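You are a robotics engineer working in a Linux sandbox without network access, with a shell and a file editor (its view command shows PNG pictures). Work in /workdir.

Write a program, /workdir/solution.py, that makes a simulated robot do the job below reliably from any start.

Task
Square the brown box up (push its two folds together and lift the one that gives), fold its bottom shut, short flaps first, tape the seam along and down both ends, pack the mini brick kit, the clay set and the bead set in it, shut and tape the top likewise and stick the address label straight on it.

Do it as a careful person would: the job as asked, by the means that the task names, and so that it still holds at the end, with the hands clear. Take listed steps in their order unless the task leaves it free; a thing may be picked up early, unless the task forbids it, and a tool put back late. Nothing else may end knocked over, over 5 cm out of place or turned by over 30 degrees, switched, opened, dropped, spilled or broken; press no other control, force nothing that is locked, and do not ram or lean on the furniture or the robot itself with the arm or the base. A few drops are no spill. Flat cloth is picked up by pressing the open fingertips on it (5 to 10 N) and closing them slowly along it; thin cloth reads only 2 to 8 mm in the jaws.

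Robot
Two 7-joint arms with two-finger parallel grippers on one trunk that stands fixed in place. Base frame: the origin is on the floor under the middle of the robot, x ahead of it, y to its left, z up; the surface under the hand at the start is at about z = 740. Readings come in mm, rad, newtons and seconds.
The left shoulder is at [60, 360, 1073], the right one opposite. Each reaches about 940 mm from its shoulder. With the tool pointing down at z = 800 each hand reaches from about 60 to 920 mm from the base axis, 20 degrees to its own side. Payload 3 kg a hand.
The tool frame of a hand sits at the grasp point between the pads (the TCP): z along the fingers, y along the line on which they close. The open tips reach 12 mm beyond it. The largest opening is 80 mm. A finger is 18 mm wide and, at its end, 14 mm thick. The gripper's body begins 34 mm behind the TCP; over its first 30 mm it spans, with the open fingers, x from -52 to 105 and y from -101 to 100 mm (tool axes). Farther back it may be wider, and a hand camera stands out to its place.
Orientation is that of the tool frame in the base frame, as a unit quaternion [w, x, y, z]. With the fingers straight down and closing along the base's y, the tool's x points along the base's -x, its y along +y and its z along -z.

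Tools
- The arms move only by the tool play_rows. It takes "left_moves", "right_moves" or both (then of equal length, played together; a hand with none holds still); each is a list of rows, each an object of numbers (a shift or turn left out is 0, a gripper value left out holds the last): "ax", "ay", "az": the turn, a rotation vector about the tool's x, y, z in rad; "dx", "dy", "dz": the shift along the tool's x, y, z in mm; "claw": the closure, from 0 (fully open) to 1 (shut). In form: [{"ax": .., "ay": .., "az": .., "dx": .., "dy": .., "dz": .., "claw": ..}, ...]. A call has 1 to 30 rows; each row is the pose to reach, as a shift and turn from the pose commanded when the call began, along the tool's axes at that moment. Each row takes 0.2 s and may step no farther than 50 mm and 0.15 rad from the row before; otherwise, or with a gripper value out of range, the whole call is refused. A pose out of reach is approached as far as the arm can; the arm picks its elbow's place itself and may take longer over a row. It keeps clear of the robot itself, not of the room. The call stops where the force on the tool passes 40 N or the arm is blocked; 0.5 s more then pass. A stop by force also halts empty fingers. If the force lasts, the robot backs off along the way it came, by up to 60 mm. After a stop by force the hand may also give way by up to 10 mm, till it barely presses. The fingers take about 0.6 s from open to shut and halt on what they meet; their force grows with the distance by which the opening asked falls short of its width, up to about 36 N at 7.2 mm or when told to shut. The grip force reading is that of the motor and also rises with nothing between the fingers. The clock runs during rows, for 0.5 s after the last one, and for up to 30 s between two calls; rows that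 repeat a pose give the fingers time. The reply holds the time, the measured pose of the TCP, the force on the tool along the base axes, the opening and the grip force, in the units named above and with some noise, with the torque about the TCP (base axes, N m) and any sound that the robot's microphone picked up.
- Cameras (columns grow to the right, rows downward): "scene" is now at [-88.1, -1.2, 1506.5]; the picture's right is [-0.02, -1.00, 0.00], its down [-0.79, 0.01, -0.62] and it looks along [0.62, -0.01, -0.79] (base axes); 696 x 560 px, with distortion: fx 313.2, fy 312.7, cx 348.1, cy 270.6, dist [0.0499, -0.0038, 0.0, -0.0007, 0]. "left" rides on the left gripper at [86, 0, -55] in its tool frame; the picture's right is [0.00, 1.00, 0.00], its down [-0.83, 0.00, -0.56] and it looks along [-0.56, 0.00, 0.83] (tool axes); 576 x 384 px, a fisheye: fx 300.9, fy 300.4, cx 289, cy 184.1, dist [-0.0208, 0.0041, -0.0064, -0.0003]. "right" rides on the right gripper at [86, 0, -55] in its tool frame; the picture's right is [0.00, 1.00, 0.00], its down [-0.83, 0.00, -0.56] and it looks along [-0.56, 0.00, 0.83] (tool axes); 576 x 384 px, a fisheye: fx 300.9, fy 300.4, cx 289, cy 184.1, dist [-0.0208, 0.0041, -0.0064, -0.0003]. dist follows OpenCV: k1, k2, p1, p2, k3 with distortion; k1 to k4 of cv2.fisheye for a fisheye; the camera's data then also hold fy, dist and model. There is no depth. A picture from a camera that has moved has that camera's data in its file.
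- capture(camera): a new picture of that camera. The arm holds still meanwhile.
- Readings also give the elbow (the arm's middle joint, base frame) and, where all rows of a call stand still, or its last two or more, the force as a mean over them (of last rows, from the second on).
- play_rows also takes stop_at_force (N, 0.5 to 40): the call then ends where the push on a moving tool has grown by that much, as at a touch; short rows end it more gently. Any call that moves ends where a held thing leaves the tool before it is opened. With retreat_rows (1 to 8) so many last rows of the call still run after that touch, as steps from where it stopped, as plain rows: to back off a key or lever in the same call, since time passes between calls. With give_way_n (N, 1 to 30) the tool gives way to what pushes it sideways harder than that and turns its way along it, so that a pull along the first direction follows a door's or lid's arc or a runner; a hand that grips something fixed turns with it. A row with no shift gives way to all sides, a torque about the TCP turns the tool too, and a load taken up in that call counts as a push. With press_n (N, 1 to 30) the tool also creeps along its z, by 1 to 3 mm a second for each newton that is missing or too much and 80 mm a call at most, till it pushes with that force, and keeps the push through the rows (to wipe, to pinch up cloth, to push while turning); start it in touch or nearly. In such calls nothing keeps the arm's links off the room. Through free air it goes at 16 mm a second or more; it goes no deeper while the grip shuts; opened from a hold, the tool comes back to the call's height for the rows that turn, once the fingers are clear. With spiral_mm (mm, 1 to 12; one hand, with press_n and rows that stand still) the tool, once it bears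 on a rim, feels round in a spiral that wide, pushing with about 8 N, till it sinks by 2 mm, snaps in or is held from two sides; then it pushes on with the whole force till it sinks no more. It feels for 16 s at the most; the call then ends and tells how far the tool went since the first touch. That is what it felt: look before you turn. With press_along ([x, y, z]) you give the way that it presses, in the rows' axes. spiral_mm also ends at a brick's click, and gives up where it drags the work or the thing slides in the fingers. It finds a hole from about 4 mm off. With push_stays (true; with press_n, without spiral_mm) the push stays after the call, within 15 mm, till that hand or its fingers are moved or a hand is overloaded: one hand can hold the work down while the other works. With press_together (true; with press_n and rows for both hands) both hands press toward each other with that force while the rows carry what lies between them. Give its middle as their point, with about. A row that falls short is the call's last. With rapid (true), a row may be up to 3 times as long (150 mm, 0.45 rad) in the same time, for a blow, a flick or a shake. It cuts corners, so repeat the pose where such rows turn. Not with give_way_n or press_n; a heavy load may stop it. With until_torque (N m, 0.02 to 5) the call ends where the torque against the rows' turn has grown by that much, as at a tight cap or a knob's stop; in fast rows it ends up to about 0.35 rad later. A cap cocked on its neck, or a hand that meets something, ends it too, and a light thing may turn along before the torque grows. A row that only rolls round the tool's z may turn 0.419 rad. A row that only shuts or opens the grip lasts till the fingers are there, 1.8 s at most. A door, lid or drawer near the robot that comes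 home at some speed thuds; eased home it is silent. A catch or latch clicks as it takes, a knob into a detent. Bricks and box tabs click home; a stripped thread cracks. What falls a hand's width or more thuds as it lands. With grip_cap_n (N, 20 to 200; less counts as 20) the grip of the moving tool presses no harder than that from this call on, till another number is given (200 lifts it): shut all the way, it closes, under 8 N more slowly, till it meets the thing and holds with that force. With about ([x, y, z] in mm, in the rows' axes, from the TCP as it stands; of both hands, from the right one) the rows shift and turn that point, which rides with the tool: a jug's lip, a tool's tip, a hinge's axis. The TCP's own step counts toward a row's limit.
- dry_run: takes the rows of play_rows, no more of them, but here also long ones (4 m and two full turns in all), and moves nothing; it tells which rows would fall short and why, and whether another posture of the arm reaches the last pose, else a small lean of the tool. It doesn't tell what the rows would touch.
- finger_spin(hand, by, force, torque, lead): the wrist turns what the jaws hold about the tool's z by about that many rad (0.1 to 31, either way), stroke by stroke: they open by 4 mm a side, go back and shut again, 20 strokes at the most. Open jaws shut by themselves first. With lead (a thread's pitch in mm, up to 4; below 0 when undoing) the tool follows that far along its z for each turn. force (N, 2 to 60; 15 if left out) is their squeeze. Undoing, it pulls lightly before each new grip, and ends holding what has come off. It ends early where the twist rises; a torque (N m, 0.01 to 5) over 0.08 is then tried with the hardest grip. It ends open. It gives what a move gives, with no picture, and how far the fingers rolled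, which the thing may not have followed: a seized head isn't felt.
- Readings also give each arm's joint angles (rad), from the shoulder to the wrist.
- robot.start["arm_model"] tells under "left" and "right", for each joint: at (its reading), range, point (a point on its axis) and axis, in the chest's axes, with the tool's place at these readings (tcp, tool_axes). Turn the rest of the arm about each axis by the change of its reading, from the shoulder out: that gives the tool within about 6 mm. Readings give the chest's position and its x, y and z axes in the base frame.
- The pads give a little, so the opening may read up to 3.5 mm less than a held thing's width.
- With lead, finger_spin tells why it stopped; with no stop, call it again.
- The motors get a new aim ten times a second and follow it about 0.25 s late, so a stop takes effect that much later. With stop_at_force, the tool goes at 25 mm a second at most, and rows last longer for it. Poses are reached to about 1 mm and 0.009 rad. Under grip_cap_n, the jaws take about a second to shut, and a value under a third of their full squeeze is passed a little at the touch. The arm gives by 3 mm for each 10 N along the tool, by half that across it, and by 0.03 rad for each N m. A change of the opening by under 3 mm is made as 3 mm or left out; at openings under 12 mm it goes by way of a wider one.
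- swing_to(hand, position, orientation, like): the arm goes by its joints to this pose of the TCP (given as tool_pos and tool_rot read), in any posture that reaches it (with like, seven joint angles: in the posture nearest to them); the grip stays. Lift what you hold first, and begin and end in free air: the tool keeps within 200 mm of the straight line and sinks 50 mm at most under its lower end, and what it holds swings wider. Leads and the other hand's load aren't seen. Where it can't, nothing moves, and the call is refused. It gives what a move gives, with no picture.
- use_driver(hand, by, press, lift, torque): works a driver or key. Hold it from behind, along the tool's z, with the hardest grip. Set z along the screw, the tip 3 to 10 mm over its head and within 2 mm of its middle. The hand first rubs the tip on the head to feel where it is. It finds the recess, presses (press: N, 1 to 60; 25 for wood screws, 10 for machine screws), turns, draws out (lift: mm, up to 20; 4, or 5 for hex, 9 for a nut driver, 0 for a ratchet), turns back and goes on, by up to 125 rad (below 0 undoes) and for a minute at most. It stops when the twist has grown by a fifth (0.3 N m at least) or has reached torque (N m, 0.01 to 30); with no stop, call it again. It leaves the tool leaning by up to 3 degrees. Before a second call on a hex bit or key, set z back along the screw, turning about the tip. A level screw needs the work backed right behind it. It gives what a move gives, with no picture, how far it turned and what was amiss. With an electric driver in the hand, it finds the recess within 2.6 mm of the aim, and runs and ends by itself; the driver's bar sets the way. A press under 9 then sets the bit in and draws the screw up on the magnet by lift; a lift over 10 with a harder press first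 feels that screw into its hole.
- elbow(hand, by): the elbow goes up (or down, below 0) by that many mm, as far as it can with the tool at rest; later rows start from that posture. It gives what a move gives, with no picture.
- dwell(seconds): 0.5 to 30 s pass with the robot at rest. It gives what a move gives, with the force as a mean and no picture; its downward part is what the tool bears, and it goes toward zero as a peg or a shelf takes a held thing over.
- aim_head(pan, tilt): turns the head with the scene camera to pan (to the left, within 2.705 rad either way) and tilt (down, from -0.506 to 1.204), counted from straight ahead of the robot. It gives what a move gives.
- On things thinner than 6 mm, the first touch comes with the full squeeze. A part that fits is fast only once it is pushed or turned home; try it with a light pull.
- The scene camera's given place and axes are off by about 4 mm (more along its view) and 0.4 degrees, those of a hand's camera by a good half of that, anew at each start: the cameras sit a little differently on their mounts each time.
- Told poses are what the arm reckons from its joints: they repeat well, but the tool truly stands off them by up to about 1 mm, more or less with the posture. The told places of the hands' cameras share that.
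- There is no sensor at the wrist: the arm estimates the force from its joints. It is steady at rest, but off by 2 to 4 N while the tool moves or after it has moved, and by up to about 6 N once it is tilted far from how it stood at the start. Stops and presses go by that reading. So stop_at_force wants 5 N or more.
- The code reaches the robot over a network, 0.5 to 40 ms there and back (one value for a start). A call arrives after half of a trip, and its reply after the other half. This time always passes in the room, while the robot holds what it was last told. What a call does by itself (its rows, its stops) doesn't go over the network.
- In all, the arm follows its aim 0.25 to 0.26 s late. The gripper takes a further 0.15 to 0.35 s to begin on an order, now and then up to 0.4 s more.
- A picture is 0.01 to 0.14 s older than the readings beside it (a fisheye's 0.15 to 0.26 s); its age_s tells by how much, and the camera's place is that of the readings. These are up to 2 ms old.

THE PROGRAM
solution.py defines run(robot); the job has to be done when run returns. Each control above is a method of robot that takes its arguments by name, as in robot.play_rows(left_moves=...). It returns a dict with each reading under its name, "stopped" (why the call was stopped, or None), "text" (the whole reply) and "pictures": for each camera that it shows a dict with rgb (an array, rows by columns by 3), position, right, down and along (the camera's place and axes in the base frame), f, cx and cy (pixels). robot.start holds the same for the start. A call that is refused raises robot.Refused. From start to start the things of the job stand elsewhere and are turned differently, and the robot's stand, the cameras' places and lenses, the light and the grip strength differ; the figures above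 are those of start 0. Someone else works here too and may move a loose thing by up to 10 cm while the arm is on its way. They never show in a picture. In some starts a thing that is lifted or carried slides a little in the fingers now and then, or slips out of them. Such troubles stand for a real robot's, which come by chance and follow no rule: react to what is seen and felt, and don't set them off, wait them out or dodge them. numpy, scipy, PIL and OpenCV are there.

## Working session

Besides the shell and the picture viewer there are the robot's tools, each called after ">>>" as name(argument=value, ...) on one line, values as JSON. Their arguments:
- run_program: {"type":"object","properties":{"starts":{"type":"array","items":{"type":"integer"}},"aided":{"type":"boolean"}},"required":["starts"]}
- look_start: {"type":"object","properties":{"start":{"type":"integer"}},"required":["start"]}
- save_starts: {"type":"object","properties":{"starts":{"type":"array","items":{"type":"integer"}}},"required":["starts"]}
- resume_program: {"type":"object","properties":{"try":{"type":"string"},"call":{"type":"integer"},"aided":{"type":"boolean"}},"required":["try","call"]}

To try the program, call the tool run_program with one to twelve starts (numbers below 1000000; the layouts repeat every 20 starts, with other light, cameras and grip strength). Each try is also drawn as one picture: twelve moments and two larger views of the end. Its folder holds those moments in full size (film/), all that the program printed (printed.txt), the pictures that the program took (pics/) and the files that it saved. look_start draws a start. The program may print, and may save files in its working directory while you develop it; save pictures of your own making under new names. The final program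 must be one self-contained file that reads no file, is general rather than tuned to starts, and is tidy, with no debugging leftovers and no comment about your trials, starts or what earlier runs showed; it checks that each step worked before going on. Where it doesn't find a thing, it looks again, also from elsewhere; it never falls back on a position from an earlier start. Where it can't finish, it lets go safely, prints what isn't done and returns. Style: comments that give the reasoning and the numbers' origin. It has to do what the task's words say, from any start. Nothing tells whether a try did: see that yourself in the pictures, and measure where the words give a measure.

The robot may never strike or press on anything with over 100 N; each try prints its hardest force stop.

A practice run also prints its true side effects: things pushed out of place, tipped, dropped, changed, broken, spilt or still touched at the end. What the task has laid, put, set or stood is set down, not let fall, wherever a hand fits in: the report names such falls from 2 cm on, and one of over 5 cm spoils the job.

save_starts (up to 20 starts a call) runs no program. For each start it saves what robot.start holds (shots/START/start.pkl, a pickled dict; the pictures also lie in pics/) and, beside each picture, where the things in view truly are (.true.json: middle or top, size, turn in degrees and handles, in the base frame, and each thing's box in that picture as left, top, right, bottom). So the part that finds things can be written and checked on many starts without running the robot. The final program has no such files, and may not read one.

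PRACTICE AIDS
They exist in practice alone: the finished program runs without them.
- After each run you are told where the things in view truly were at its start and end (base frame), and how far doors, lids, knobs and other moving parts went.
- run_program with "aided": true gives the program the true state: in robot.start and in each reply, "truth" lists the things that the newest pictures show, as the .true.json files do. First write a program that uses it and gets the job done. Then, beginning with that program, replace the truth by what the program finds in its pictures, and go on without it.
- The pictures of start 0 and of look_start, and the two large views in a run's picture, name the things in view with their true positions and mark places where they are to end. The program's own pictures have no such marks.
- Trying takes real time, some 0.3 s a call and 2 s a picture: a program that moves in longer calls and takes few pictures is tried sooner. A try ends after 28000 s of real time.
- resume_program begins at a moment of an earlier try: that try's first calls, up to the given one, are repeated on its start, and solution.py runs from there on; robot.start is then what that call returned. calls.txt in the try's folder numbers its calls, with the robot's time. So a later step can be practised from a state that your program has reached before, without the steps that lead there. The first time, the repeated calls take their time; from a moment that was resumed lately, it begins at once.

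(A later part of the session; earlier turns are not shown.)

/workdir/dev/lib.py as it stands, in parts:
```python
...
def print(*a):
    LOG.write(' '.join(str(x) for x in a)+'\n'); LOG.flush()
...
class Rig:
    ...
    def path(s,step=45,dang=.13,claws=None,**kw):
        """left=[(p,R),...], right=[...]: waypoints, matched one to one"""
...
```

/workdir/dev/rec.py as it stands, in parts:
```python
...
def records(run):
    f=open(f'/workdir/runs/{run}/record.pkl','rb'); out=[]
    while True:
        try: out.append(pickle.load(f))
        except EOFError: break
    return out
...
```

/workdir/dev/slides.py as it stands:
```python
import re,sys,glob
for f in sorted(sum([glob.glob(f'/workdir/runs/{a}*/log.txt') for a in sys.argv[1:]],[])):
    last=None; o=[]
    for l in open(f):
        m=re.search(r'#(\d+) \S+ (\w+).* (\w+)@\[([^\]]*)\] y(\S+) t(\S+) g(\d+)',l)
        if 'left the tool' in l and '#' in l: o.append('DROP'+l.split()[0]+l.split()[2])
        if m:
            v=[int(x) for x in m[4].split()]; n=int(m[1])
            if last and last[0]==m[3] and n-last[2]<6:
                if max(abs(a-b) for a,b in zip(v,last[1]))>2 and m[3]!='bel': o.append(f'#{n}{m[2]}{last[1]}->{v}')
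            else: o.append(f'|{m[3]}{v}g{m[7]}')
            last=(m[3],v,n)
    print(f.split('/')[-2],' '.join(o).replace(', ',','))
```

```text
truly, parts that move: brown box back top flap turns from 90 (shut) to 0 (open) degrees: 0 at the start, 0 to 5.7 on the way, 1.5 at the end; brown box back wall turns from 90 (shut) to 0 (open) degrees: 178 at the start, 45.3 to 178 on the way, 92.3 at the end; brown box front top flap turns from 90 (shut) to 0 (open) degrees: 0 at the start, -0.9 to 0.5 on the way, -0.2 at the end; brown box left top flap turns from 90 (shut) to 0 (open) degrees: 0 at the start, 0 to 0 on the way, 0 at the end; brown box left wall turns from 90 (shut) to 0 (open) degrees: 2 at the start, 2 to 134.7 on the way, 87.7 at the end; brown box back bottom flap turns from 90 (shut) to 0 (open) degrees: 0 at the start, 0 to 90.5 on the way, 53.5 at the end; brown box front bottom flap turns from 90 (shut) to 0 (open) degrees: 0 at the start, 0 to 90.4 on the way, 53.5 at the end; brown box left bottom flap turns from 90 (shut) to 0 (open) degrees: 0 at the start, 0 to 165.7 on the way, 93.8 at the end
[8 start_tape call 189] Could not shut and tape the bottom: the tape did not take on the box's end.
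[7 fetch_gun call 270] Could not shut and tape the bottom: stopped in row 14 (right hand): the held thing left the tool; the commanded pose is now the measured one.
Could not shut and tape the bottom: the tape gun was not found.
Not done: shut and tape the bottom; put the tape gun back; lay the box down; stand it up; draw it near; open its top wide; pack the brick kit; pack the clay set; pack the bead set; fold the top's short flaps; shut and tape the top; put the tape gun back; stick the label on; press the label on.

start 24: the program ran to its end; ended at 296 s after 284 calls; force stops 0; side effects: order gun on the floor; picture: runs/049_start24/film.png
truly, at the start (base frame, mm): brown box middle [492.0, -159.0, 742.0], turned -87.0 degrees; mini brick kit middle [485.0, 158.0, 760.0], turned -93.0 degrees; brown box inside top [448.0, -161.0, 828.0], turned -87.0 degrees; clay set middle [589.0, 257.0, 760.0], turned 79.0 degrees; bead set middle [775.0, -167.0, 757.0], turned -148.0 degrees; address label middle [647.0, 70.0, 815.0], turned -76.0 degrees; brown box back top flap middle [594.0, -324.0, 752.0], turned to 0.0 degrees (shut 90.0, open 0.0); label feeder middle [672.0, 76.0, 777.0], turned -76.0 degrees; brown box back wall middle [500.0, -329.0, 752.0], turned to 178.0 degrees (shut 90.0, open 0.0); brown box front top flap middle [586.0, -155.0, 742.0], turned to 0.0 degrees (shut 90.0, open 0.0); brown box left top flap middle [580.0, -120.0, 749.0], turned to 0.0 degrees (shut 90.0, open 0.0); brown box left wall middle [490.0, -124.0, 749.0], turned to 2.0 degrees (shut 90.0, open 0.0); brown box back bottom flap middle [407.0, -334.0, 752.0], turned to 0.0 degrees (shut 90.0, open 0.0); brown box front bottom flap middle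 [398.0, -164.0, 742.0], turned to 0.0 degrees (shut 90.0, open 0.0); brown box left bottom flap middle [401.0, -129.0, 749.0], turned to 0.0 degrees (shut 90.0, open 0.0); red tape gun middle [679.0, -551.0, 769.0], turned 14.0 degrees
truly, at the end (base frame, mm): brown box middle [381.0, -153.0, 876.0], turned -110.0 degrees; mini brick kit middle [485.0, 158.0, 760.0], turned -93.0 degrees; brown box inside top [463.0, -183.0, 921.0], turned -110.0 degrees; clay set middle [589.0, 257.0, 760.0], turned 79.0 degrees; bead set middle [775.0, -167.0, 757.0], turned -148.0 degrees; address label middle [647.0, 70.0, 815.0], turned -76.0 degrees; brown box back bottom flap middle [503.0, -201.0, 927.0], turned to 90.3 degrees (shut 90.0, open 0.0); brown box front bottom flap middle [422.0, -168.0, 927.0], turned to 90.4 degrees (shut 90.0, open 0.0); brown box right bottom flap middle [436.0, -259.0, 919.0], turned to 95.3 degrees (shut 90.0, open 0.0); brown box left bottom flap middle [488.0, -110.0, 921.0], turned to 93.1 degrees (shut 90.0, open 0.0); brown box back wall middle [543.0, -216.0, 876.0], turned to 91.4 degrees (shut 90.0, open 0.0); brown box right wall middle [421.0, -299.0, 876.0], turned to 88.6 degrees (shut 90.0, open 0.0); brown box left wall middle [503.0, -70.0, 876.0], turned to 88.6 degrees (shut 90.0, open 0.0); brown box right top flap middle [421.0, -299.0, 787.0], turned to -0.0 degrees (shut 90.0, open 0.0); brown box front top flap middle [381.0, -153.0, 783.0], turned to 0.1 degrees (shut 90.0, open 0.0); brown box left top flap middle [503.0, -70.0, 787.0], turned to -0.0 degrees (shut 90.0, open 0.0)
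truly, parts that move: brown box back top flap turns from 90 (shut) to 0 (open) degrees: 0 at the start, 0 to 6.9 on the way, 1.1 at the end; brown box back wall turns from 90 (shut) to 0 (open) degrees: 178 at the start, 45.3 to 178 on the way, 91.4 at the end; brown box front top flap turns from 90 (shut) to 0 (open) degrees: 0 at the start, -1.4 to 0.8 on the way, 0.1 at the end; brown box left top flap turns from 90 (shut) to 0 (open) degrees: 0 at the start, 0 to 0 on the way, -0 at the end; brown box left wall turns from 90 (shut) to 0 (open) degrees: 2 at the start, 2 to 134.7 on the way, 88.6 at the end; brown box back bottom flap turns from 90 (shut) to 0 (open) degrees: 0 at the start, 0 to 90.5 on the way, 90.3 at the end; brown box front bottom flap turns from 90 (shut) to 0 (open) degrees: 0 at the start, 0 to 90.4 on the way, 90.4 at the end; brown box left bottom flap turns from 90 (shut) to 0 (open) degrees: 0 at the start, 0 to 164.1 on the way, 93.1 at the end
[12 return_gun call 218] Could not put the tape gun back: stopped in row 16 (right hand): the held thing left the tool; the commanded pose is now the measured one.
Could not put the tape gun back: the tape gun was not found.
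Could not put the tape gun back: the tape gun was not found.
Not done: put the tape gun back; lay the box down; stand it up; draw it near; open its top wide; pack the brick kit; pack the clay set; pack the bead set; fold the top's short flaps; shut and tape the top; put the tape gun back; stick the label on; press the label on.

start 34: the program ran to its end; ended at 793 s after 632 calls; force stops 0; side effects: none; picture: runs/049_start34/film.png
truly, at the start (base frame, mm): brown box middle [549.0, -15.0, 742.0], turned -64.0 degrees; mini brick kit middle [418.0, 356.0, 760.0], turned -161.0 degrees; brown box inside top [509.0, -35.0, 828.0], turned -64.0 degrees; clay set middle [454.0, 195.0, 760.0], turned -158.0 degrees; bead set middle [729.0, 137.0, 757.0], turned -4.0 degrees; address label middle [692.0, 251.0, 815.0], turned -87.0 degrees; brown box left bottom flap middle [453.0, -23.0, 749.0], turned to 0.0 degrees (shut 90.0, open 0.0); brown box front bottom flap middle [465.0, -56.0, 742.0], turned to 0.0 degrees (shut 90.0, open 0.0); brown box left wall middle [534.0, 16.0, 749.0], turned to 2.0 degrees (shut 90.0, open 0.0); brown box back bottom flap middle [540.0, -209.0, 752.0], turned to 0.0 degrees (shut 90.0, open 0.0); brown box back wall middle [624.0, -168.0, 752.0], turned to 178.0 degrees (shut 90.0, open 0.0); brown box left top flap middle [615.0, 56.0, 749.0], turned to 0.0 degrees (shut 90.0, open 0.0); brown box front top flap middle [633.0, 26.0, 742.0], turned to 0.0 degrees (shut 90.0, open 0.0); brown box back top flap middle [708.0, -126.0, 752.0], turned to 0.0 degrees (shut 90.0, open 0.0); label feeder middle [717.0, 252.0, 777.0], turned -87.0 degrees
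truly, at the end (base frame, mm): brown box middle [508.0, -178.0, 792.0], turned -113.0 degrees; address label middle [380.0, -136.0, 845.0], turned 157.0 degrees; brown box left top flap middle [458.0, -75.0, 839.0], turned to 89.9 degrees (shut 90.0, open 0.0); brown box right top flap middle [395.0, -219.0, 839.0], turned to 89.9 degrees (shut 90.0, open 0.0); brown box left wall middle [474.0, -34.0, 792.0], turned to 88.1 degrees (shut 90.0, open 0.0); brown box front top flap middle [468.0, -161.0, 843.0], turned to 90.2 degrees (shut 90.0, open 0.0); brown box back top flap middle [385.0, -132.0, 843.0], turned to 90.2 degrees (shut 90.0, open 0.0); brown box right wall middle [379.0, -259.0, 792.0], turned to 88.1 degrees (shut 90.0, open 0.0); red tape gun middle [598.0, -435.0, 769.0], turned 20.0 degrees; brown box back wall middle [346.0, -116.0, 792.0], turned to 91.9 degrees (shut 90.0, open 0.0)
truly, parts that move: brown box left bottom flap turns from 90 (shut) to 0 (open) degrees: 0 at the start, 0 to 163.7 on the way, 89.7 at the end; brown box front bottom flap turns from 90 (shut) to 0 (open) degrees: 0 at the start, 0 to 90.4 on the way, 90 at the end; brown box left wall turns from 90 (shut) to 0 (open) degrees: 2 at the start, 2 to 135 on the way, 88.1 at the end; brown box back bottom flap turns from 90 (shut) to 0 (open) degrees: 0 at the start, 0 to 90.4 on the way, 90 at the end; brown box back wall turns from 90 (shut) to 0 (open) degrees: 178 at the start, 45 to 178 on the way, 91.9 at the end; brown box left top flap turns from 90 (shut) to 0 (open) degrees: 0 at the start, 0 to 119.1 on the way, 89.9 at the end; brown box front top flap turns from 90 (shut) to 0 (open) degrees: 0 at the start, -80.9 to 90.4 on the way, 90.2 at the end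; brown box back top flap turns from 90 (shut) to 0 (open) degrees: 0 at the start, -82.9 to 90.3 on the way, 90.2 at the end
The box is packed, taped and labelled.

start 35: the program ran to its end; ended at 294 s after 236 calls; force stops 0; side effects: none; picture: runs/049_start35/film.png
truly, at the start (base frame, mm): brown box middle [420.0, -55.0, 742.0], turned -90.0 degrees; mini brick kit middle [308.0, 217.0, 760.0], turned 74.0 degrees; brown box inside top [375.0, -55.0, 828.0], turned -90.0 degrees; clay set middle [408.0, 239.0, 760.0], turned 96.0 degrees; bead set middle [647.0, -61.0, 757.0], turned 80.0 degrees; address label middle [520.0, 220.0, 815.0], turned -90.0 degrees; label feeder middle [546.0, 220.0, 777.0], turned -90.0 degrees; box leaflet middle [819.0, -160.0, 873.0], turned -90.0 degrees; brown box back top flap middle [514.0, -225.0, 752.0], turned to 0.0 degrees (shut 90.0, open 0.0); brown box front top flap middle [514.0, -55.0, 742.0], turned to 0.0 degrees (shut 90.0, open 0.0); brown box left top flap middle [510.0, -20.0, 749.0], turned to 0.0 degrees (shut 90.0, open 0.0); brown box back wall middle [420.0, -225.0, 752.0], turned to 178.0 degrees (shut 90.0, open 0.0); brown box left wall middle [420.0, -20.0, 749.0], turned to 2.0 degrees (shut 90.0, open 0.0)
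truly, at the end (base frame, mm): brown box middle [354.0, -152.0, 876.0], turned -109.0 degrees; mini brick kit middle [308.0, 217.0, 760.0], turned 74.0 degrees; brown box inside top [437.0, -180.0, 921.0], turned -109.0 degrees; clay set middle [408.0, 239.0, 760.0], turned 96.0 degrees; bead set middle [647.0, -61.0, 757.0], turned 80.0 degrees; address label middle [520.0, 220.0, 815.0], turned -90.0 degrees; red tape gun middle [431.0, -494.0, 769.0], turned 10.0 degrees; brown box right wall middle [396.0, -298.0, 876.0], turned to 88.5 degrees (shut 90.0, open 0.0); brown box front bottom flap middle [395.0, -166.0, 927.0], turned to 90.4 degrees (shut 90.0, open 0.0); brown box right bottom flap middle [411.0, -257.0, 920.0], turned to 94.8 degrees (shut 90.0, open 0.0); brown box back bottom flap middle [476.0, -198.0, 927.0], turned to 90.3 degrees (shut 90.0, open 0.0); brown box left bottom flap middle [460.0, -107.0, 921.0], turned to 92.8 degrees (shut 90.0, open 0.0); brown box right top flap middle [396.0, -297.0, 787.0], turned to -0.0 degrees (shut 90.0, open 0.0); brown box left wall middle [476.0, -67.0, 876.0], turned to 88.5 degrees (shut 90.0, open 0.0); brown box back wall middle [517.0, -212.0, 876.0], turned to 91.5 degrees (shut 90.0, open 0.0); brown box back top flap middle [516.0, -212.0, 783.0], turned to 1.4 degrees (shut 90.0, open 0.0)
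truly, parts that move: brown box back top flap turns from 90 (shut) to 0 (open) degrees: 0 at the start, 0 to 6.1 on the way, 1.4 at the end; brown box front top flap turns from 90 (shut) to 0 (open) degrees: 0 at the start, -0.5 to 1.5 on the way, 1.5 at the end; brown box left top flap turns from 90 (shut) to 0 (open) degrees: 0 at the start, 0 to 0 on the way, -0 at the end; brown box back wall turns from 90 (shut) to 0 (open) degrees: 178 at the start, 45.1 to 178 on the way, 91.5 at the end; brown box left wall turns from 90 (shut) to 0 (open) degrees: 2 at the start, 2 to 134.9 on the way, 88.5 at the end; brown box left bottom flap turns from 90 (shut) to 0 (open) degrees: 0 at the start, 0 to 163.1 on the way, 92.8 at the end; brown box front bottom flap turns from 90 (shut) to 0 (open) degrees: 0 at the start, 0 to 90.4 on the way, 90.4 at the end; brown box back bottom flap turns from 90 (shut) to 0 (open) degrees: 0 at the start, 0 to 90.5 on the way, 90.3 at the end
[13 lay_down call 224] Could not lay the box down: a pose was out of reach.
Could not lay the box down: a pose was out of reach.
Could not lay the box down: a pose was out of reach.
Not done: lay the box down; stand it up; draw it near; open its top wide; pack the brick kit; pack the clay set; pack the bead set; fold the top's short flaps; shut and tape the top; put the tape gun back; stick the label on; press the label on.

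start 30: the program ran to its end; ended at 802 s after 627 calls; force stops 0; side effects: none; picture: runs/049_start30/film.png
truly, at the start (base frame, mm): brown box middle [500.0, -140.0, 742.0], turned -76.0 degrees; mini brick kit middle [386.0, 194.0, 760.0], turned -88.0 degrees; brown box inside top [457.0, -151.0, 828.0], turned -76.0 degrees; clay set middle [489.0, 157.0, 760.0], turned -70.0 degrees; bead set middle [743.0, 2.0, 757.0], turned -94.0 degrees; address label middle [628.0, 214.0, 815.0], turned -103.0 degrees; label feeder middle [654.0, 208.0, 777.0], turned -103.0 degrees; brown box left wall middle [492.0, -106.0, 749.0], turned to 2.0 degrees (shut 90.0, open 0.0); brown box left bottom flap middle [404.0, -128.0, 749.0], turned to 0.0 degrees (shut 90.0, open 0.0); brown box left top flap middle [579.0, -83.0, 749.0], turned to 0.0 degrees (shut 90.0, open 0.0); brown box front bottom flap middle [409.0, -163.0, 742.0], turned to 0.0 degrees (shut 90.0, open 0.0); brown box back wall middle [542.0, -304.0, 752.0], turned to 178.0 degrees (shut 90.0, open 0.0); brown box front top flap middle [591.0, -116.0, 742.0], turned to 0.0 degrees (shut 90.0, open 0.0); brown box back bottom flap middle [451.0, -327.0, 752.0], turned to 0.0 degrees (shut 90.0, open 0.0); brown box back top flap middle [633.0, -281.0, 752.0], turned to 0.0 degrees (shut 90.0, open 0.0)
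truly, at the end (base frame, mm): brown box middle [508.0, -176.0, 792.0], turned -112.0 degrees; address label middle [388.0, -132.0, 845.0], turned 159.0 degrees; brown box left top flap middle [457.0, -73.0, 839.0], turned to 89.9 degrees (shut 90.0, open 0.0); brown box right top flap middle [397.0, -219.0, 839.0], turned to 89.9 degrees (shut 90.0, open 0.0); brown box left wall middle [472.0, -33.0, 792.0], turned to 88.5 degrees (shut 90.0, open 0.0); brown box front top flap middle [468.0, -160.0, 843.0], turned to 90.2 degrees (shut 90.0, open 0.0); brown box right wall middle [381.0, -259.0, 792.0], turned to 88.5 degrees (shut 90.0, open 0.0); brown box back top flap middle [385.0, -132.0, 843.0], turned to 90.2 degrees (shut 90.0, open 0.0); red tape gun middle [532.0, -542.0, 769.0], turned 1.0 degrees; label feeder middle [654.0, 208.0, 777.0], turned -103.0 degrees; brown box back wall middle [345.0, -116.0, 792.0], turned to 91.5 degrees (shut 90.0, open 0.0)
truly, parts that move: brown box left wall turns from 90 (shut) to 0 (open) degrees: 2 at the start, 2 to 135 on the way, 88.5 at the end; brown box left bottom flap turns from 90 (shut) to 0 (open) degrees: 0 at the start, 0 to 163.6 on the way, 89.7 at the end; brown box left top flap turns from 90 (shut) to 0 (open) degrees: 0 at the start, 0 to 120.7 on the way, 89.9 at the end; brown box front bottom flap turns from 90 (shut) to 0 (open) degrees: 0 at the start, 0 to 90.4 on the way, 90 at the end; brown box back wall turns from 90 (shut) to 0 (open) degrees: 178 at the start, 45 to 178 on the way, 91.5 at the end; brown box front top flap turns from 90 (shut) to 0 (open) degrees: 0 at the start, -82.3 to 90.5 on the way, 90.2 at the end; brown box back bottom flap turns from 90 (shut) to 0 (open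) degrees: 0 at the start, 0 to 90.5 on the way, 90 at the end; brown box back top flap turns from 90 (shut) to 0 (open) degrees: 0 at the start, -82.7 to 90.3 on the way, 90.2 at the end
The box is packed, taped and labelled.

start 25: the program ran to its end; ended at 648 s after 613 calls; force stops 0; side effects: none; picture: runs/049_start25/film.png
truly, at the start (base frame, mm): brown box middle [586.0, -205.0, 742.0], turned -80.0 degrees; mini brick kit middle [379.0, 90.0, 760.0], turned -93.0 degrees; brown box inside top [542.0, -212.0, 828.0], turned -80.0 degrees; clay set middle [461.0, 76.0, 760.0], turned 92.0 degrees; bead set middle [769.0, 16.0, 757.0], turned 0.0 degrees; address label middle [601.0, 133.0, 815.0], turned -104.0 degrees; label feeder middle [627.0, 127.0, 777.0], turned -104.0 degrees; brown box back bottom flap middle [522.0, -388.0, 752.0], turned to 0.0 degrees (shut 90.0, open 0.0); brown box back wall middle [615.0, -372.0, 752.0], turned to 178.0 degrees (shut 90.0, open 0.0); brown box front bottom flap middle [494.0, -220.0, 742.0], turned to 0.0 degrees (shut 90.0, open 0.0); brown box back top flap middle [707.0, -357.0, 752.0], turned to 0.0 degrees (shut 90.0, open 0.0); brown box left bottom flap middle [492.0, -185.0, 749.0], turned to 0.0 degrees (shut 90.0, open 0.0); brown box left wall middle [581.0, -170.0, 749.0], turned to 2.0 degrees (shut 90.0, open 0.0); red tape gun middle [592.0, -583.0, 769.0], turned 21.0 degrees; brown box front top flap middle [679.0, -189.0, 742.0], turned to 0.0 degrees (shut 90.0, open 0.0); brown box left top flap middle [669.0, -155.0, 749.0], turned to 0.0 degrees (shut 90.0, open 0.0)
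truly, at the end (base frame, mm): brown box middle [504.0, -177.0, 792.0], turned -115.0 degrees; mini brick kit middle [387.0, 91.0, 760.0], turned -88.0 degrees; brown box inside top [425.0, -140.0, 748.0], turned -115.0 degrees; clay set middle [461.0, 76.0, 760.0], turned 92.0 degrees; bead set middle [769.0, 16.0, 757.0], turned 0.0 degrees; address label middle [601.0, 133.0, 815.0], turned -104.0 degrees; brown box left top flap middle [476.0, -31.0, 882.0], turned to -0.0 degrees (shut 90.0, open 0.0); brown box right top flap middle [374.0, -252.0, 882.0], turned to 0.0 degrees (shut 90.0, open 0.0); brown box front top flap middle [543.0, -194.0, 850.0], turned to -80.4 degrees (shut 90.0, open 0.0); brown box left wall middle [476.0, -31.0, 792.0], turned to 89.1 degrees (shut 90.0, open 0.0); label feeder middle [627.0, 127.0, 777.0], turned -104.0 degrees; brown box back top flap middle [307.0, -88.0, 849.0], turned to -82.6 degrees (shut 90.0, open 0.0); red tape gun middle [594.0, -583.0, 769.0], turned 22.0 degrees; brown box right wall middle [373.0, -252.0, 792.0], turned to 89.1 degrees (shut 90.0, open 0.0)
truly, parts that move: brown box back bottom flap turns from 90 (shut) to 0 (open) degrees: 0 at the start, 0 to 90.6 on the way, 90.1 at the end; brown box back wall turns from 90 (shut) to 0 (open) degrees: 178 at the start, 45.1 to 178 on the way, 90.9 at the end; brown box front bottom flap turns from 90 (shut) to 0 (open) degrees: 0 at the start, 0 to 90.6 on the way, 90.3 at the end; brown box back top flap turns from 90 (shut) to 0 (open) degrees: 0 at the start, -91.4 to 6.5 on the way, -82.6 at the end; brown box left bottom flap turns from 90 (shut) to 0 (open) degrees: 0 at the start, 0 to 162.8 on the way, 90.5 at the end; brown box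 left wall turns from 90 (shut) to 0 (open) degrees: 2 at the start, 2 to 134.9 on the way, 89.1 at the end; brown box front top flap turns from 90 (shut) to 0 (open) degrees: 0 at the start, -80.9 to 1 on the way, -80.4 at the end; brown box left top flap turns from 90 (shut) to 0 (open) degrees: 0 at the start, 0 to 0 on the way, -0 at the end
[17 pack_set call 425] Could not pack the brick kit: the brick kit could not be picked up.
[17 pack_set call 516] Could not pack the brick kit: the brick kit could not be picked up.
[17 pack_set call 609] Could not pack the brick kit: the brick kit could not be picked up.
Not done: pack the brick kit; pack the clay set; pack the bead set; fold the top's short flaps; shut and tape the top; put the tape gun back; stick the label on; press the label on.

start 31: the program ran to its end; ended at 797 s after 625 calls; force stops 0; side effects: none; picture: runs/049_start31/film.png
truly, at the start (base frame, mm): brown box middle [397.0, -53.0, 742.0], turned -83.0 degrees; mini brick kit middle [450.0, 203.0, 760.0], turned -158.0 degrees; brown box inside top [352.0, -59.0, 828.0], turned -83.0 degrees; clay set middle [685.0, -33.0, 760.0], turned -91.0 degrees; bead set middle [675.0, -274.0, 757.0], turned -97.0 degrees; address label middle [659.0, 142.0, 815.0], turned -103.0 degrees; label feeder middle [685.0, 136.0, 777.0], turned -103.0 degrees; brown box back top flap middle [510.0, -211.0, 752.0], turned to 0.0 degrees (shut 90.0, open 0.0); brown box back wall middle [417.0, -222.0, 752.0], turned to 178.0 degrees (shut 90.0, open 0.0); brown box left top flap middle [482.0, -8.0, 749.0], turned to 0.0 degrees (shut 90.0, open 0.0); brown box front top flap middle [490.0, -42.0, 742.0], turned to 0.0 degrees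 (shut 90.0, open 0.0); brown box back bottom flap middle [324.0, -233.0, 752.0], turned to 0.0 degrees (shut 90.0, open 0.0); box leaflet middle [895.0, -257.0, 873.0], turned -91.0 degrees; red tape gun middle [586.0, -580.0, 769.0], turned 0.0 degrees; brown box left wall middle [393.0, -19.0, 749.0], turned to 2.0 degrees (shut 90.0, open 0.0); brown box front bottom flap middle [304.0, -65.0, 742.0], turned to 0.0 degrees (shut 90.0, open 0.0)
truly, at the end (base frame, mm): brown box middle [509.0, -178.0, 792.0], turned -112.0 degrees; address label middle [382.0, -133.0, 845.0], turned 159.0 degrees; brown box left top flap middle [458.0, -76.0, 839.0], turned to 89.9 degrees (shut 90.0, open 0.0); brown box right top flap middle [397.0, -221.0, 839.0], turned to 89.9 degrees (shut 90.0, open 0.0); brown box left wall middle [472.0, -35.0, 792.0], turned to 88.1 degrees (shut 90.0, open 0.0); brown box front top flap middle [469.0, -162.0, 843.0], turned to 90.2 degrees (shut 90.0, open 0.0); brown box right wall middle [383.0, -262.0, 792.0], turned to 88.1 degrees (shut 90.0, open 0.0); brown box back top flap middle [386.0, -135.0, 843.0], turned to 90.2 degrees (shut 90.0, open 0.0); label feeder middle [685.0, 136.0, 777.0], turned -103.0 degrees; brown box back wall middle [346.0, -119.0, 792.0], turned to 91.9 degrees (shut 90.0, open 0.0); red tape gun middle [591.0, -574.0, 769.0], turned 1.0 degrees
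truly, parts that move: brown box back top flap turns from 90 (shut) to 0 (open) degrees: 0 at the start, -82.7 to 90.3 on the way, 90.2 at the end; brown box back wall turns from 90 (shut) to 0 (open) degrees: 178 at the start, 45.3 to 178 on the way, 91.9 at the end; brown box left top flap turns from 90 (shut) to 0 (open) degrees: 0 at the start, 0 to 120.6 on the way, 89.9 at the end; brown box front top flap turns from 90 (shut) to 0 (open) degrees: 0 at the start, -81.4 to 90.4 on the way, 90.2 at the end; brown box back bottom flap turns from 90 (shut) to 0 (open) degrees: 0 at the start, 0 to 90.4 on the way, 90 at the end; brown box left wall turns from 90 (shut) to 0 (open) degrees: 2 at the start, 2 to 134.7 on the way, 88.1 at the end; brown box front bottom flap turns from 90 (shut) to 0 (open) degrees: 0 at the start, 0 to 90.4 on the way, 90 at the end; brown box left bottom flap turns from 90 (shut) to 0 (open) degrees: 0 at the start, 0 to 165 on the way, 89.7 at the end
The box is packed, taped and labelled.

start 32: the program ran to its end; ended at 813 s after 632 calls; force stops 0; side effects: none; picture: runs/049_start32/film.png
truly, at the start (base frame, mm): brown box middle [455.0, -199.0, 742.0], turned -100.0 degrees; mini brick kit middle [350.0, 79.0, 760.0], turned 106.0 degrees; brown box inside top [411.0, -191.0, 828.0], turned -100.0 degrees; clay set middle [458.0, 157.0, 760.0], turned 82.0 degrees; bead set middle [663.0, -345.0, 757.0], turned 149.0 degrees; address label middle [640.0, 80.0, 815.0], turned -66.0 degrees; label feeder middle [664.0, 91.0, 777.0], turned -66.0 degrees; brown box back top flap middle [517.0, -383.0, 752.0], turned to 0.0 degrees (shut 90.0, open 0.0); brown box back wall middle [424.0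, -366.0, 752.0], turned to 178.0 degrees (shut 90.0, open 0.0); brown box front top flap middle [547.0, -216.0, 742.0], turned to 0.0 degrees (shut 90.0, open 0.0); brown box left top flap middle [550.0, -181.0, 749.0], turned to 0.0 degrees (shut 90.0, open 0.0); brown box left wall middle [461.0, -164.0, 749.0], turned to 2.0 degrees (shut 90.0, open 0.0); red tape gun middle [503.0, -622.0, 769.0], turned 32.0 degrees; brown box back bottom flap middle [332.0, -349.0, 752.0], turned to 0.0 degrees (shut 90.0, open 0.0); brown box left bottom flap middle [373.0, -148.0, 749.0], turned to 0.0 degrees (shut 90.0, open 0.0); box leaflet middle [881.0, -324.0, 873.0], turned -88.0 degrees
truly, at the end (base frame, mm): brown box middle [507.0, -180.0, 792.0], turned -111.0 degrees; address label middle [381.0, -140.0, 845.0], turned 159.0 degrees; brown box left top flap middle [454.0, -79.0, 839.0], turned to 89.9 degrees (shut 90.0, open 0.0); brown box right top flap middle [396.0, -225.0, 839.0], turned to 89.9 degrees (shut 90.0, open 0.0); brown box left wall middle [468.0, -38.0, 792.0], turned to 88.2 degrees (shut 90.0, open 0.0); brown box front top flap middle [467.0, -165.0, 843.0], turned to 90.2 degrees (shut 90.0, open 0.0); brown box right wall middle [382.0, -266.0, 792.0], turned to 88.2 degrees (shut 90.0, open 0.0); brown box back top flap middle [383.0, -139.0, 843.0], turned to 90.2 degrees (shut 90.0, open 0.0); label feeder middle [664.0, 91.0, 777.0], turned -66.0 degrees; red tape gun middle [507.0, -619.0, 769.0], turned 34.0 degrees; brown box back wall middle [343.0, -124.0, 792.0], turned to 91.8 degrees (shut 90.0, open 0.0)
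truly, parts that move: brown box back top flap turns from 90 (shut) to 0 (open) degrees: 0 at the start, -82.8 to 90.3 on the way, 90.2 at the end; brown box back wall turns from 90 (shut) to 0 (open) degrees: 178 at the start, 45.3 to 178 on the way, 91.8 at the end; brown box front top flap turns from 90 (shut) to 0 (open) degrees: 0 at the start, -81.9 to 90.4 on the way, 90.2 at the end; brown box left top flap turns from 90 (shut) to 0 (open) degrees: 0 at the start, 0 to 119.1 on the way, 89.9 at the end; brown box left wall turns from 90 (shut) to 0 (open) degrees: 2 at the start, 2 to 134.7 on the way, 88.2 at the end; brown box back bottom flap turns from 90 (shut) to 0 (open) degrees: 0 at the start, 0 to 90.5 on the way, 90 at the end; brown box left bottom flap turns from 90 (shut) to 0 (open) degrees: 0 at the start, 0 to 159.8 on the way, 89.7 at the end; brown box front bottom flap turns from 90 (shut) to 0 (open) degrees: 0 at the start, 0 to 90.4 on the way, 90 at the end
The box is packed, taped and labelled.

start 33: the program ran to its end; ended at 761 s after 599 calls; force stops 0; side effects: order kit broken; picture: runs/049_start33/film.png
truly, at the start (base frame, mm): brown box middle [470.0, -55.0, 742.0], turned -90.0 degrees; mini brick kit middle [432.0, 252.0, 760.0], turned 28.0 degrees; brown box inside top [425.0, -55.0, 828.0], turned -90.0 degrees; clay set middle [683.0, -29.0, 760.0], turned 62.0 degrees; bead set middle [690.0, -221.0, 757.0], turned 65.0 degrees; address label middle [570.0, 220.0, 815.0], turned -90.0 degrees; label feeder middle [596.0, 220.0, 777.0], turned -90.0 degrees; brown box back wall middle [470.0, -225.0, 752.0], turned to 178.0 degrees (shut 90.0, open 0.0); brown box back top flap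 middle [564.0, -225.0, 752.0], turned to 0.0 degrees (shut 90.0, open 0.0); brown box front top flap middle [564.0, -55.0, 742.0], turned to 0.0 degrees (shut 90.0, open 0.0); brown box back bottom flap middle [376.0, -225.0, 752.0], turned to 0.0 degrees (shut 90.0, open 0.0); brown box left wall middle [470.0, -20.0, 749.0], turned to 2.0 degrees (shut 90.0, open 0.0); brown box left top flap middle [560.0, -20.0, 749.0], turned to 0.0 degrees (shut 90.0, open 0.0); brown box front bottom flap middle [376.0, -55.0, 742.0], turned to 0.0 degrees (shut 90.0, open 0.0); brown box left bottom flap middle [380.0, -20.0, 749.0], turned to 0.0 degrees (shut 90.0, open 0.0); box leaflet middle [869.0, -160.0, 873.0], turned -90.0 degrees
truly, at the end (base frame, mm): brown box middle [508.0, -173.0, 792.0], turned -112.0 degrees; address label middle [381.0, -136.0, 845.0], turned 158.0 degrees; brown box left top flap middle [457.0, -70.0, 839.0], turned to 89.9 degrees (shut 90.0, open 0.0); brown box right top flap middle [396.0, -215.0, 839.0], turned to 89.9 degrees (shut 90.0, open 0.0); brown box left wall middle [472.0, -29.0, 792.0], turned to 88.3 degrees (shut 90.0, open 0.0); brown box front top flap middle [468.0, -156.0, 843.0], turned to 90.2 degrees (shut 90.0, open 0.0); brown box back top flap middle [385.0, -128.0, 843.0], turned to 90.2 degrees (shut 90.0, open 0.0); brown box right wall middle [381.0, -255.0, 792.0], turned to 88.3 degrees (shut 90.0, open 0.0); red tape gun middle [483.0, -497.0, 769.0], turned 11.0 degrees; label feeder middle [596.0, 220.0, 777.0], turned -90.0 degrees; brown box back wall middle [345.0, -112.0, 792.0], turned to 91.7 degrees (shut 90.0, open 0.0)
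truly, parts that move: brown box back wall turns from 90 (shut) to 0 (open) degrees: 178 at the start, 45.3 to 178 on the way, 91.7 at the end; brown box back top flap turns from 90 (shut) to 0 (open) degrees: 0 at the start, -82.4 to 90.3 on the way, 90.2 at the end; brown box front top flap turns from 90 (shut) to 0 (open) degrees: 0 at the start, -90.7 to 90.4 on the way, 90.2 at the end; brown box back bottom flap turns from 90 (shut) to 0 (open) degrees: 0 at the start, 0 to 90.5 on the way, 90 at the end; brown box left wall turns from 90 (shut) to 0 (open) degrees: 2 at the start, 2 to 134.7 on the way, 88.3 at the end; brown box left top flap turns from 90 (shut) to 0 (open) degrees: 0 at the start, 0 to 118.2 on the way, 89.9 at the end; brown box front bottom flap turns from 90 (shut) to 0 (open) degrees: 0 at the start, 0 to 90.4 on the way, 90 at the end; brown box left bottom flap turns from 90 (shut) to 0 (open) degrees: 0 at the start, 0 to 162.6 on the way, 89.7 at the end
The box is packed, taped and labelled.

start 36: the program ran to its end; ended at 820 s after 645 calls; force stops 0; side effects: none; picture: runs/049_start36/film.png
truly, at the start (base frame, mm): brown box middle [452.0, -43.0, 742.0], turned -96.0 degrees; mini brick kit middle [445.0, 237.0, 760.0], turned 88.0 degrees; brown box inside top [407.0, -38.0, 828.0], turned -96.0 degrees; clay set middle [548.0, 193.0, 760.0], turned 78.0 degrees; bead set middle [655.0, -250.0, 757.0], turned 125.0 degrees; address label middle [670.0, 152.0, 815.0], turned -70.0 degrees; brown box back top flap middle [527.0, -221.0, 752.0], turned to 0.0 degrees (shut 90.0, open 0.0); brown box back wall middle [434.0, -211.0, 752.0], turned to 178.0 degrees (shut 90.0, open 0.0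); label feeder middle [694.0, 161.0, 777.0], turned -70.0 degrees; brown box back bottom flap middle [341.0, -202.0, 752.0], turned to 0.0 degrees (shut 90.0, open 0.0); brown box front top flap middle [545.0, -52.0, 742.0], turned to 0.0 degrees (shut 90.0, open 0.0); brown box left top flap middle [545.0, -17.0, 749.0], turned to 0.0 degrees (shut 90.0, open 0.0); red tape gun middle [542.0, -513.0, 769.0], turned 18.0 degrees; brown box left wall middle [456.0, -8.0, 749.0], turned to 2.0 degrees (shut 90.0, open 0.0); brown box front bottom flap middle [359.0, -33.0, 742.0], turned to 0.0 degrees (shut 90.0, open 0.0); brown box left bottom flap middle [366.0, 2.0, 749.0], turned to 0.0 degrees (shut 90.0, open 0.0)
truly, at the end (base frame, mm): brown box middle [511.0, -174.0, 792.0], turned -112.0 degrees; address label middle [385.0, -136.0, 845.0], turned 159.0 degrees; brown box left top flap middle [460.0, -72.0, 839.0], turned to 89.9 degrees (shut 90.0, open 0.0); brown box right top flap middle [400.0, -217.0, 839.0], turned to 89.9 degrees (shut 90.0, open 0.0); brown box left wall middle [475.0, -31.0, 792.0], turned to 88.3 degrees (shut 90.0, open 0.0); brown box front top flap middle [471.0, -158.0, 843.0], turned to 90.2 degrees (shut 90.0, open 0.0); brown box right wall middle [385.0, -258.0, 792.0], turned to 88.3 degrees (shut 90.0, open 0.0); brown box back top flap middle [389.0, -130.0, 843.0], turned to 90.2 degrees (shut 90.0, open 0.0); red tape gun middle [548.0, -513.0, 769.0], turned 19.0 degrees; brown box back wall middle [348.0, -114.0, 792.0], turned to 91.7 degrees (shut 90.0, open 0.0); label feeder middle [694.0, 161.0, 777.0], turned -70.0 degrees
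truly, parts that move: brown box back top flap turns from 90 (shut) to 0 (open) degrees: 0 at the start, -82.5 to 90.3 on the way, 90.2 at the end; brown box back wall turns from 90 (shut) to 0 (open) degrees: 178 at the start, 45.3 to 178 on the way, 91.7 at the end; brown box back bottom flap turns from 90 (shut) to 0 (open) degrees: 0 at the start, 0 to 90.5 on the way, 90 at the end; brown box front top flap turns from 90 (shut) to 0 (open) degrees: 0 at the start, -81.3 to 90.5 on the way, 90.2 at the end; brown box left top flap turns from 90 (shut) to 0 (open) degrees: 0 at the start, 0 to 120.5 on the way, 89.9 at the end; brown box left wall turns from 90 (shut) to 0 (open) degrees: 2 at the start, 2 to 134.7 on the way, 88.3 at the end; brown box front bottom flap turns from 90 (shut) to 0 (open) degrees: 0 at the start, 0 to 90.4 on the way, 90 at the end; brown box left bottom flap turns from 90 (shut) to 0 (open) degrees: 0 at the start, 0 to 162.9 on the way, 89.7 at the end
The box is packed, taped and labelled.
```

```bash
cd /workdir; python dev/slides.py 049; for r in 20 24 58; do grep -n -A4 -B7 "left the tool" runs/049_start$r/log.txt | grep -E "#|MOVED" | grep -v capture | sed 's/box\[.*//; s/  */ /g; s/L\[[^R]*R/R/' | cut -c1-220; grep MOVED.*gun runs/049_start$r/log.txt; echo; done
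```

```text
049_start20 |gun[-45,17,14]g22 #165start_tape[-44,21,14]->[-46,17,14] #212set_down[-48,13,13]->[-47,17,15] DROP#213set_down #213set_down[-47,17,15]->[-29,-14,40] #217clear_hands[-30,-14,40]->[-24,-14,69] |gun[-43,17,13]g22 |kit[0,1,21]g21 |set[0,-1,22]g22 |set[-1,0,9]g22 |gun[-44,17,14]g22 #532start_tape[-43,20,14]->[-45,17,14] #579set_down[-47,14,14]->[-47,17,15] |bel[0,26,48]g22
049_start24 |gun[-39,16,13]g36 DROP#218set_down
049_start25 |gun[-43,16,14]g32 #206start_tape[-43,20,14]->[-43,17,15]
049_start27 |gun[-43,17,14]g23 #164start_tape[-42,21,13]->[-44,17,14] #217set_down[-47,14,14]->[-46,17,15] |gun[-44,18,14]g22 #311start_tape[-43,21,14]->[-46,18,14] #338finish_tape[-44,20,14]->[-46,17,14] #361set_down[-47,13,14]->[-47,17,15] |gun[-43,18,13]g22 #457start_tape[-42,21,13]->[-44,18,13] #502clear_hands[-44,19,12]->[-46,16,12]
049_start30 |gun[-45,17,14]g30 |kit[2,0,21]g29 |set[2,2,21]g30 |set[2,-1,18]g30 |gun[-42,18,13]g30 #506start_tape[-43,20,13]->[-44,17,13] |bel[1,24,43]g30
049_start31 |gun[-41,17,12]g27 #214set_down[-43,15,12]->[-43,18,13] |kit[-2,0,21]g27 |set[-2,0,21]g27 |set[0,1,9]g27 |gun[-43,17,14]g27 |bel[-3,25,44]g27
049_start32 |gun[-43,18,14]g27 |kit[0,0,21]g26 |set[0,0,21]g28 |set[-2,0,9]g27 |gun[-44,18,13]g28 |bel[-2,25,45]g27
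049_start33 |gun[-46,17,14]g43 |kit[-2,0,21]g38 |set[-3,0,22]g43 |set[0,0,9]g43 |gun[-48,17,15]g43 |bel[-3,25,48]g43
049_start34 |gun[-41,17,12]g26 #162start_tape[-41,20,11]->[-42,17,12] |kit[-1,0,22]g28 #340pack_set[-1,0,21]->[-1,0,25] |set[0,-1,21]g27 |set[-2,1,18]g27 |gun[-42,17,13]g27 #508start_tape[-41,19,13]->[-41,16,13] |bel[-2,26,49]g25
049_start35 |gun[-42,17,14]g41
049_start36 |gun[-42,17,13]g25 #187start_tape[-42,20,13]->[-44,17,13] |kit[-2,1,21]g24 |set[-2,2,21]g24 |set[1,0,9]g25 |gun[-41,17,13]g25 |bel[-1,25,47]g25
049_start58 |gun[-45,17,15]g22 #189start_tape[-44,21,15]->[-46,17,15] |gun[-45,17,15]g21 DROP#270take_gun
250- #208 246s cut_tape R[ 368 -392 1044] F[ 2 1 -4] w23.5 gun@[-48 13 14] y68 t89 g22 | heard: snap 
251- #209 247s cut_tape R[ 353 -435 1044] F[ 2 2 -6] w23.5 gun@[-49 13 13] y68 t89 g22 
252- #210 249s cut_tape R[ 356 -426 1181] F[ 3 1 -5] w23.5 gun@[-49 13 13] y68 t89 g22 
253- #211 250s cut_tape L[ 387 -151 1003] F[ 1 -3 0] w80.0 gun@[-48 13 13] y68 t89 g21 
256- #212 252s set_down R[ 413 -346 1225] F[ 3 1 -4] w22.0 gun@[-47 17 15] y-18 t75 g22 
257: #213 259s set_down R[ 436 -619 801] F[ 0 2 -1] w0.0 gun@[-29 -14 40] y27 t0 g12 gap182(15, 6) ql[-0.7 -0.8 1.8 2.3 0.6 0.2 0.5] qr[-2.1 1.2 1.2 2.5 -1.6 0.9 0.1] STOP stopped in row 30 (right hand): the held thing l
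272- #214 260s clear_hands L[ 387 -151 1034] F[ 1 -4 1] w80.0 gun@[-30 -14 39] y27 t0 g12 
273- #215 261s rise L[ 387 -151 1130] F[ 2 -4 0] w80.0 gun@[-30 -14 39] y27 t0 g12 
274- #216 262s grip L[ 387 -151 1130] F[ 2 -3 0] w80.0 gun@[-30 -14 40] y27 t0 g12 

255- #213 242s cut_tape R[ 390 -398 1043] F[-4 -9 0] w21.9 T[-0.7 -0.3 -0.4] gun@[-40 17 13] y70 t90 g36 | heard: snap 
256- #214 244s cut_tape R[ 375 -442 1044] F[-2 2 -3] w21.9 gun@[-39 17 13] y70 t90 g36 
257- #215 245s cut_tape R[ 378 -432 1180] F[-2 -1 -4] w21.9 gun@[-39 16 13] y70 t90 g36 
258- #216 247s cut_tape L[ 413 -159 1004] F[ 3 -4 -2] w80.1 gun@[-40 17 13] y70 t90 g36 
261- #217 249s set_down R[ 436 -354 1225] F[-2 1 -4] w21.9 gun@[-39 17 13] y-20 t75 g36 
262: #218 252s set_down R[ 477 -556 1012] F[0 1 2] w0.0 gap156(12, 6) ql[-0.8 -0.7 1.9 2.3 0.5 0.1 0.4] qr[-1.3 0.7 1.3 1.8 -0.7 2.1 0.1] STOP stopped in row 16 (right hand): the held thing left the tool; the commanded p
277- #219 253s clear_hands L[ 413 -158 1033] F[ 1 -1 -1] w80.1 | heard: thud, thud 
278- #220 255s rise L[ 413 -158 1130] F[ 2 -2 -2] w80.1 
279- #221 256s grip L[ 413 -158 1130] F[ 2 -1 -2] w80.1 

322- #264 dry right_moves left_moves ok
323- #265 320s take_gun R[ 426 -644 879] F[1 1 1] w63.9 
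326- #267 321s take_gun R[ 428 -640 815] F[0 1 1] w63.9 
327- #268 324s take_gun R[ 428 -640 770] F[0 1 1] w63.9 
328- #269 326s grip R[ 428 -640 770] F[1 1 1] w22.1 T[-0.1 -0.4 -0. ] gun@[-45 17 15] y26 t0 g21 
329: #270 329s take_gun R[ 406 -582 1021] F[0 0 0] w0.0 gap153(15, 6) ql[ 0. 1.1 1.3 1.8 -1.9 1. 1.3] qr[-1.6 0.5 1.4 2.1 -0.7 1.9 -0.2] STOP stopped in row 14 (right hand): the held thing left the tool; the commanded po
344- #271 330s clear_hands L[ 430 -264 974] F[-1 3 -1] w80.0 T[-0.6 -0.1 -0.2] 
345- #272 332s rise L[ 431 -264 1128] F[ 0 4 -4] w80.0 T[-0.5 0. -0.2] 
346- #273 333s grip L[ 431 -264 1128] F[-1 4 -3] w80.0 T[-0.5 -0. -0.2] 
```

```bash
cd /workdir; ls runs/049_start58/film runs/049_start58/pics | tail -22; grep -n "find tape" runs/049_start58/log.txt | tail -4; python - <<'E'
import sys; sys.path.insert(0,'dev')
exec(open('dev/rec.py').read())
for run in ('049_start58','049_start24','048_start58','048_start20','047_start27','046_start27'):
    R=[x for x in records(run) if x[0]=='find' and x[1]=='tape gun']
    print(run,[(x[3][0],{k:v for k,v in x[4]['red tape gun'].items() if k in('centre','yaw','tilt')}) for x in (R[1],R[-1]) if 'red tape gun' in x[4]])
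print(R[1][4]['red tape gun'])
E
```

```text
315_left.json
315_left.png
316_right.json
316_right.png
321_scene.json
321_scene.png
322_left.json
322_left.png
323_right.json
323_right.png
326_scene.json
326_scene.png
327_left.json
327_left.png
328_right.json
328_right.png
331_scene.json
331_scene.png
332_left.json
332_left.png
333_right.json
333_right.png
361:  find tape gun: NO (0.2s)
369:  find tape gun: NO (0.0s)
375:  find tape gun: NO (0.2s)
381:  find tape gun: NO (0.2s)
049_start58 [(165, {'centre': [463.0, -612.0, 769.0], 'yaw': 25.0, 'tilt': 0}), (301, {'centre': [282.0, -606.0, 781.0], 'yaw': 0.0, 'tilt': 90})]
049_start24 [(141, {'centre': [679.0, -551.0, 769.0], 'yaw': 14.0, 'tilt': 0}), (278, {'centre': [283.0, -444.0, 697.0], 'yaw': 172.0, 'tilt': 100})]
048_start58 [(157, {'centre': [463.0, -612.0, 769.0], 'yaw': 25.0, 'tilt': 0}), (226, {'centre': [489.0, -761.0, 767.0], 'yaw': 93.0, 'tilt': 176})]
048_start20 [(141, {'centre': [479.0, -596.0, 769.0], 'yaw': 10.0, 'tilt': 0}), (605, {'centre': [431.0, -729.0, 767.0], 'yaw': 72.0, 'tilt': 176})]
047_start27 [(139, {'centre': [479.0, -596.0, 769.0], 'yaw': 10.0, 'tilt': 0}), (201, {'centre': [544.0, -783.0, 769.0], 'yaw': 74.0, 'tilt': 0})]
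046_start27 [(139, {'centre': [479.0, -596.0, 769.0], 'yaw': 10.0, 'tilt': 0}), (250, {'centre': [503.0, -675.0, 769.0], 'yaw': 49.0, 'tilt': 0})]
{'name': 'red tape gun', 'centre': [479.0, -596.0, 769.0], 'size': [307.0, 125.0, 58.0], 'yaw': 10.0, 'tilt': 0, 'foot_top_z': [740.0, 798.0], 'handles': [[390.0, -629.0, 769.0]]}
```

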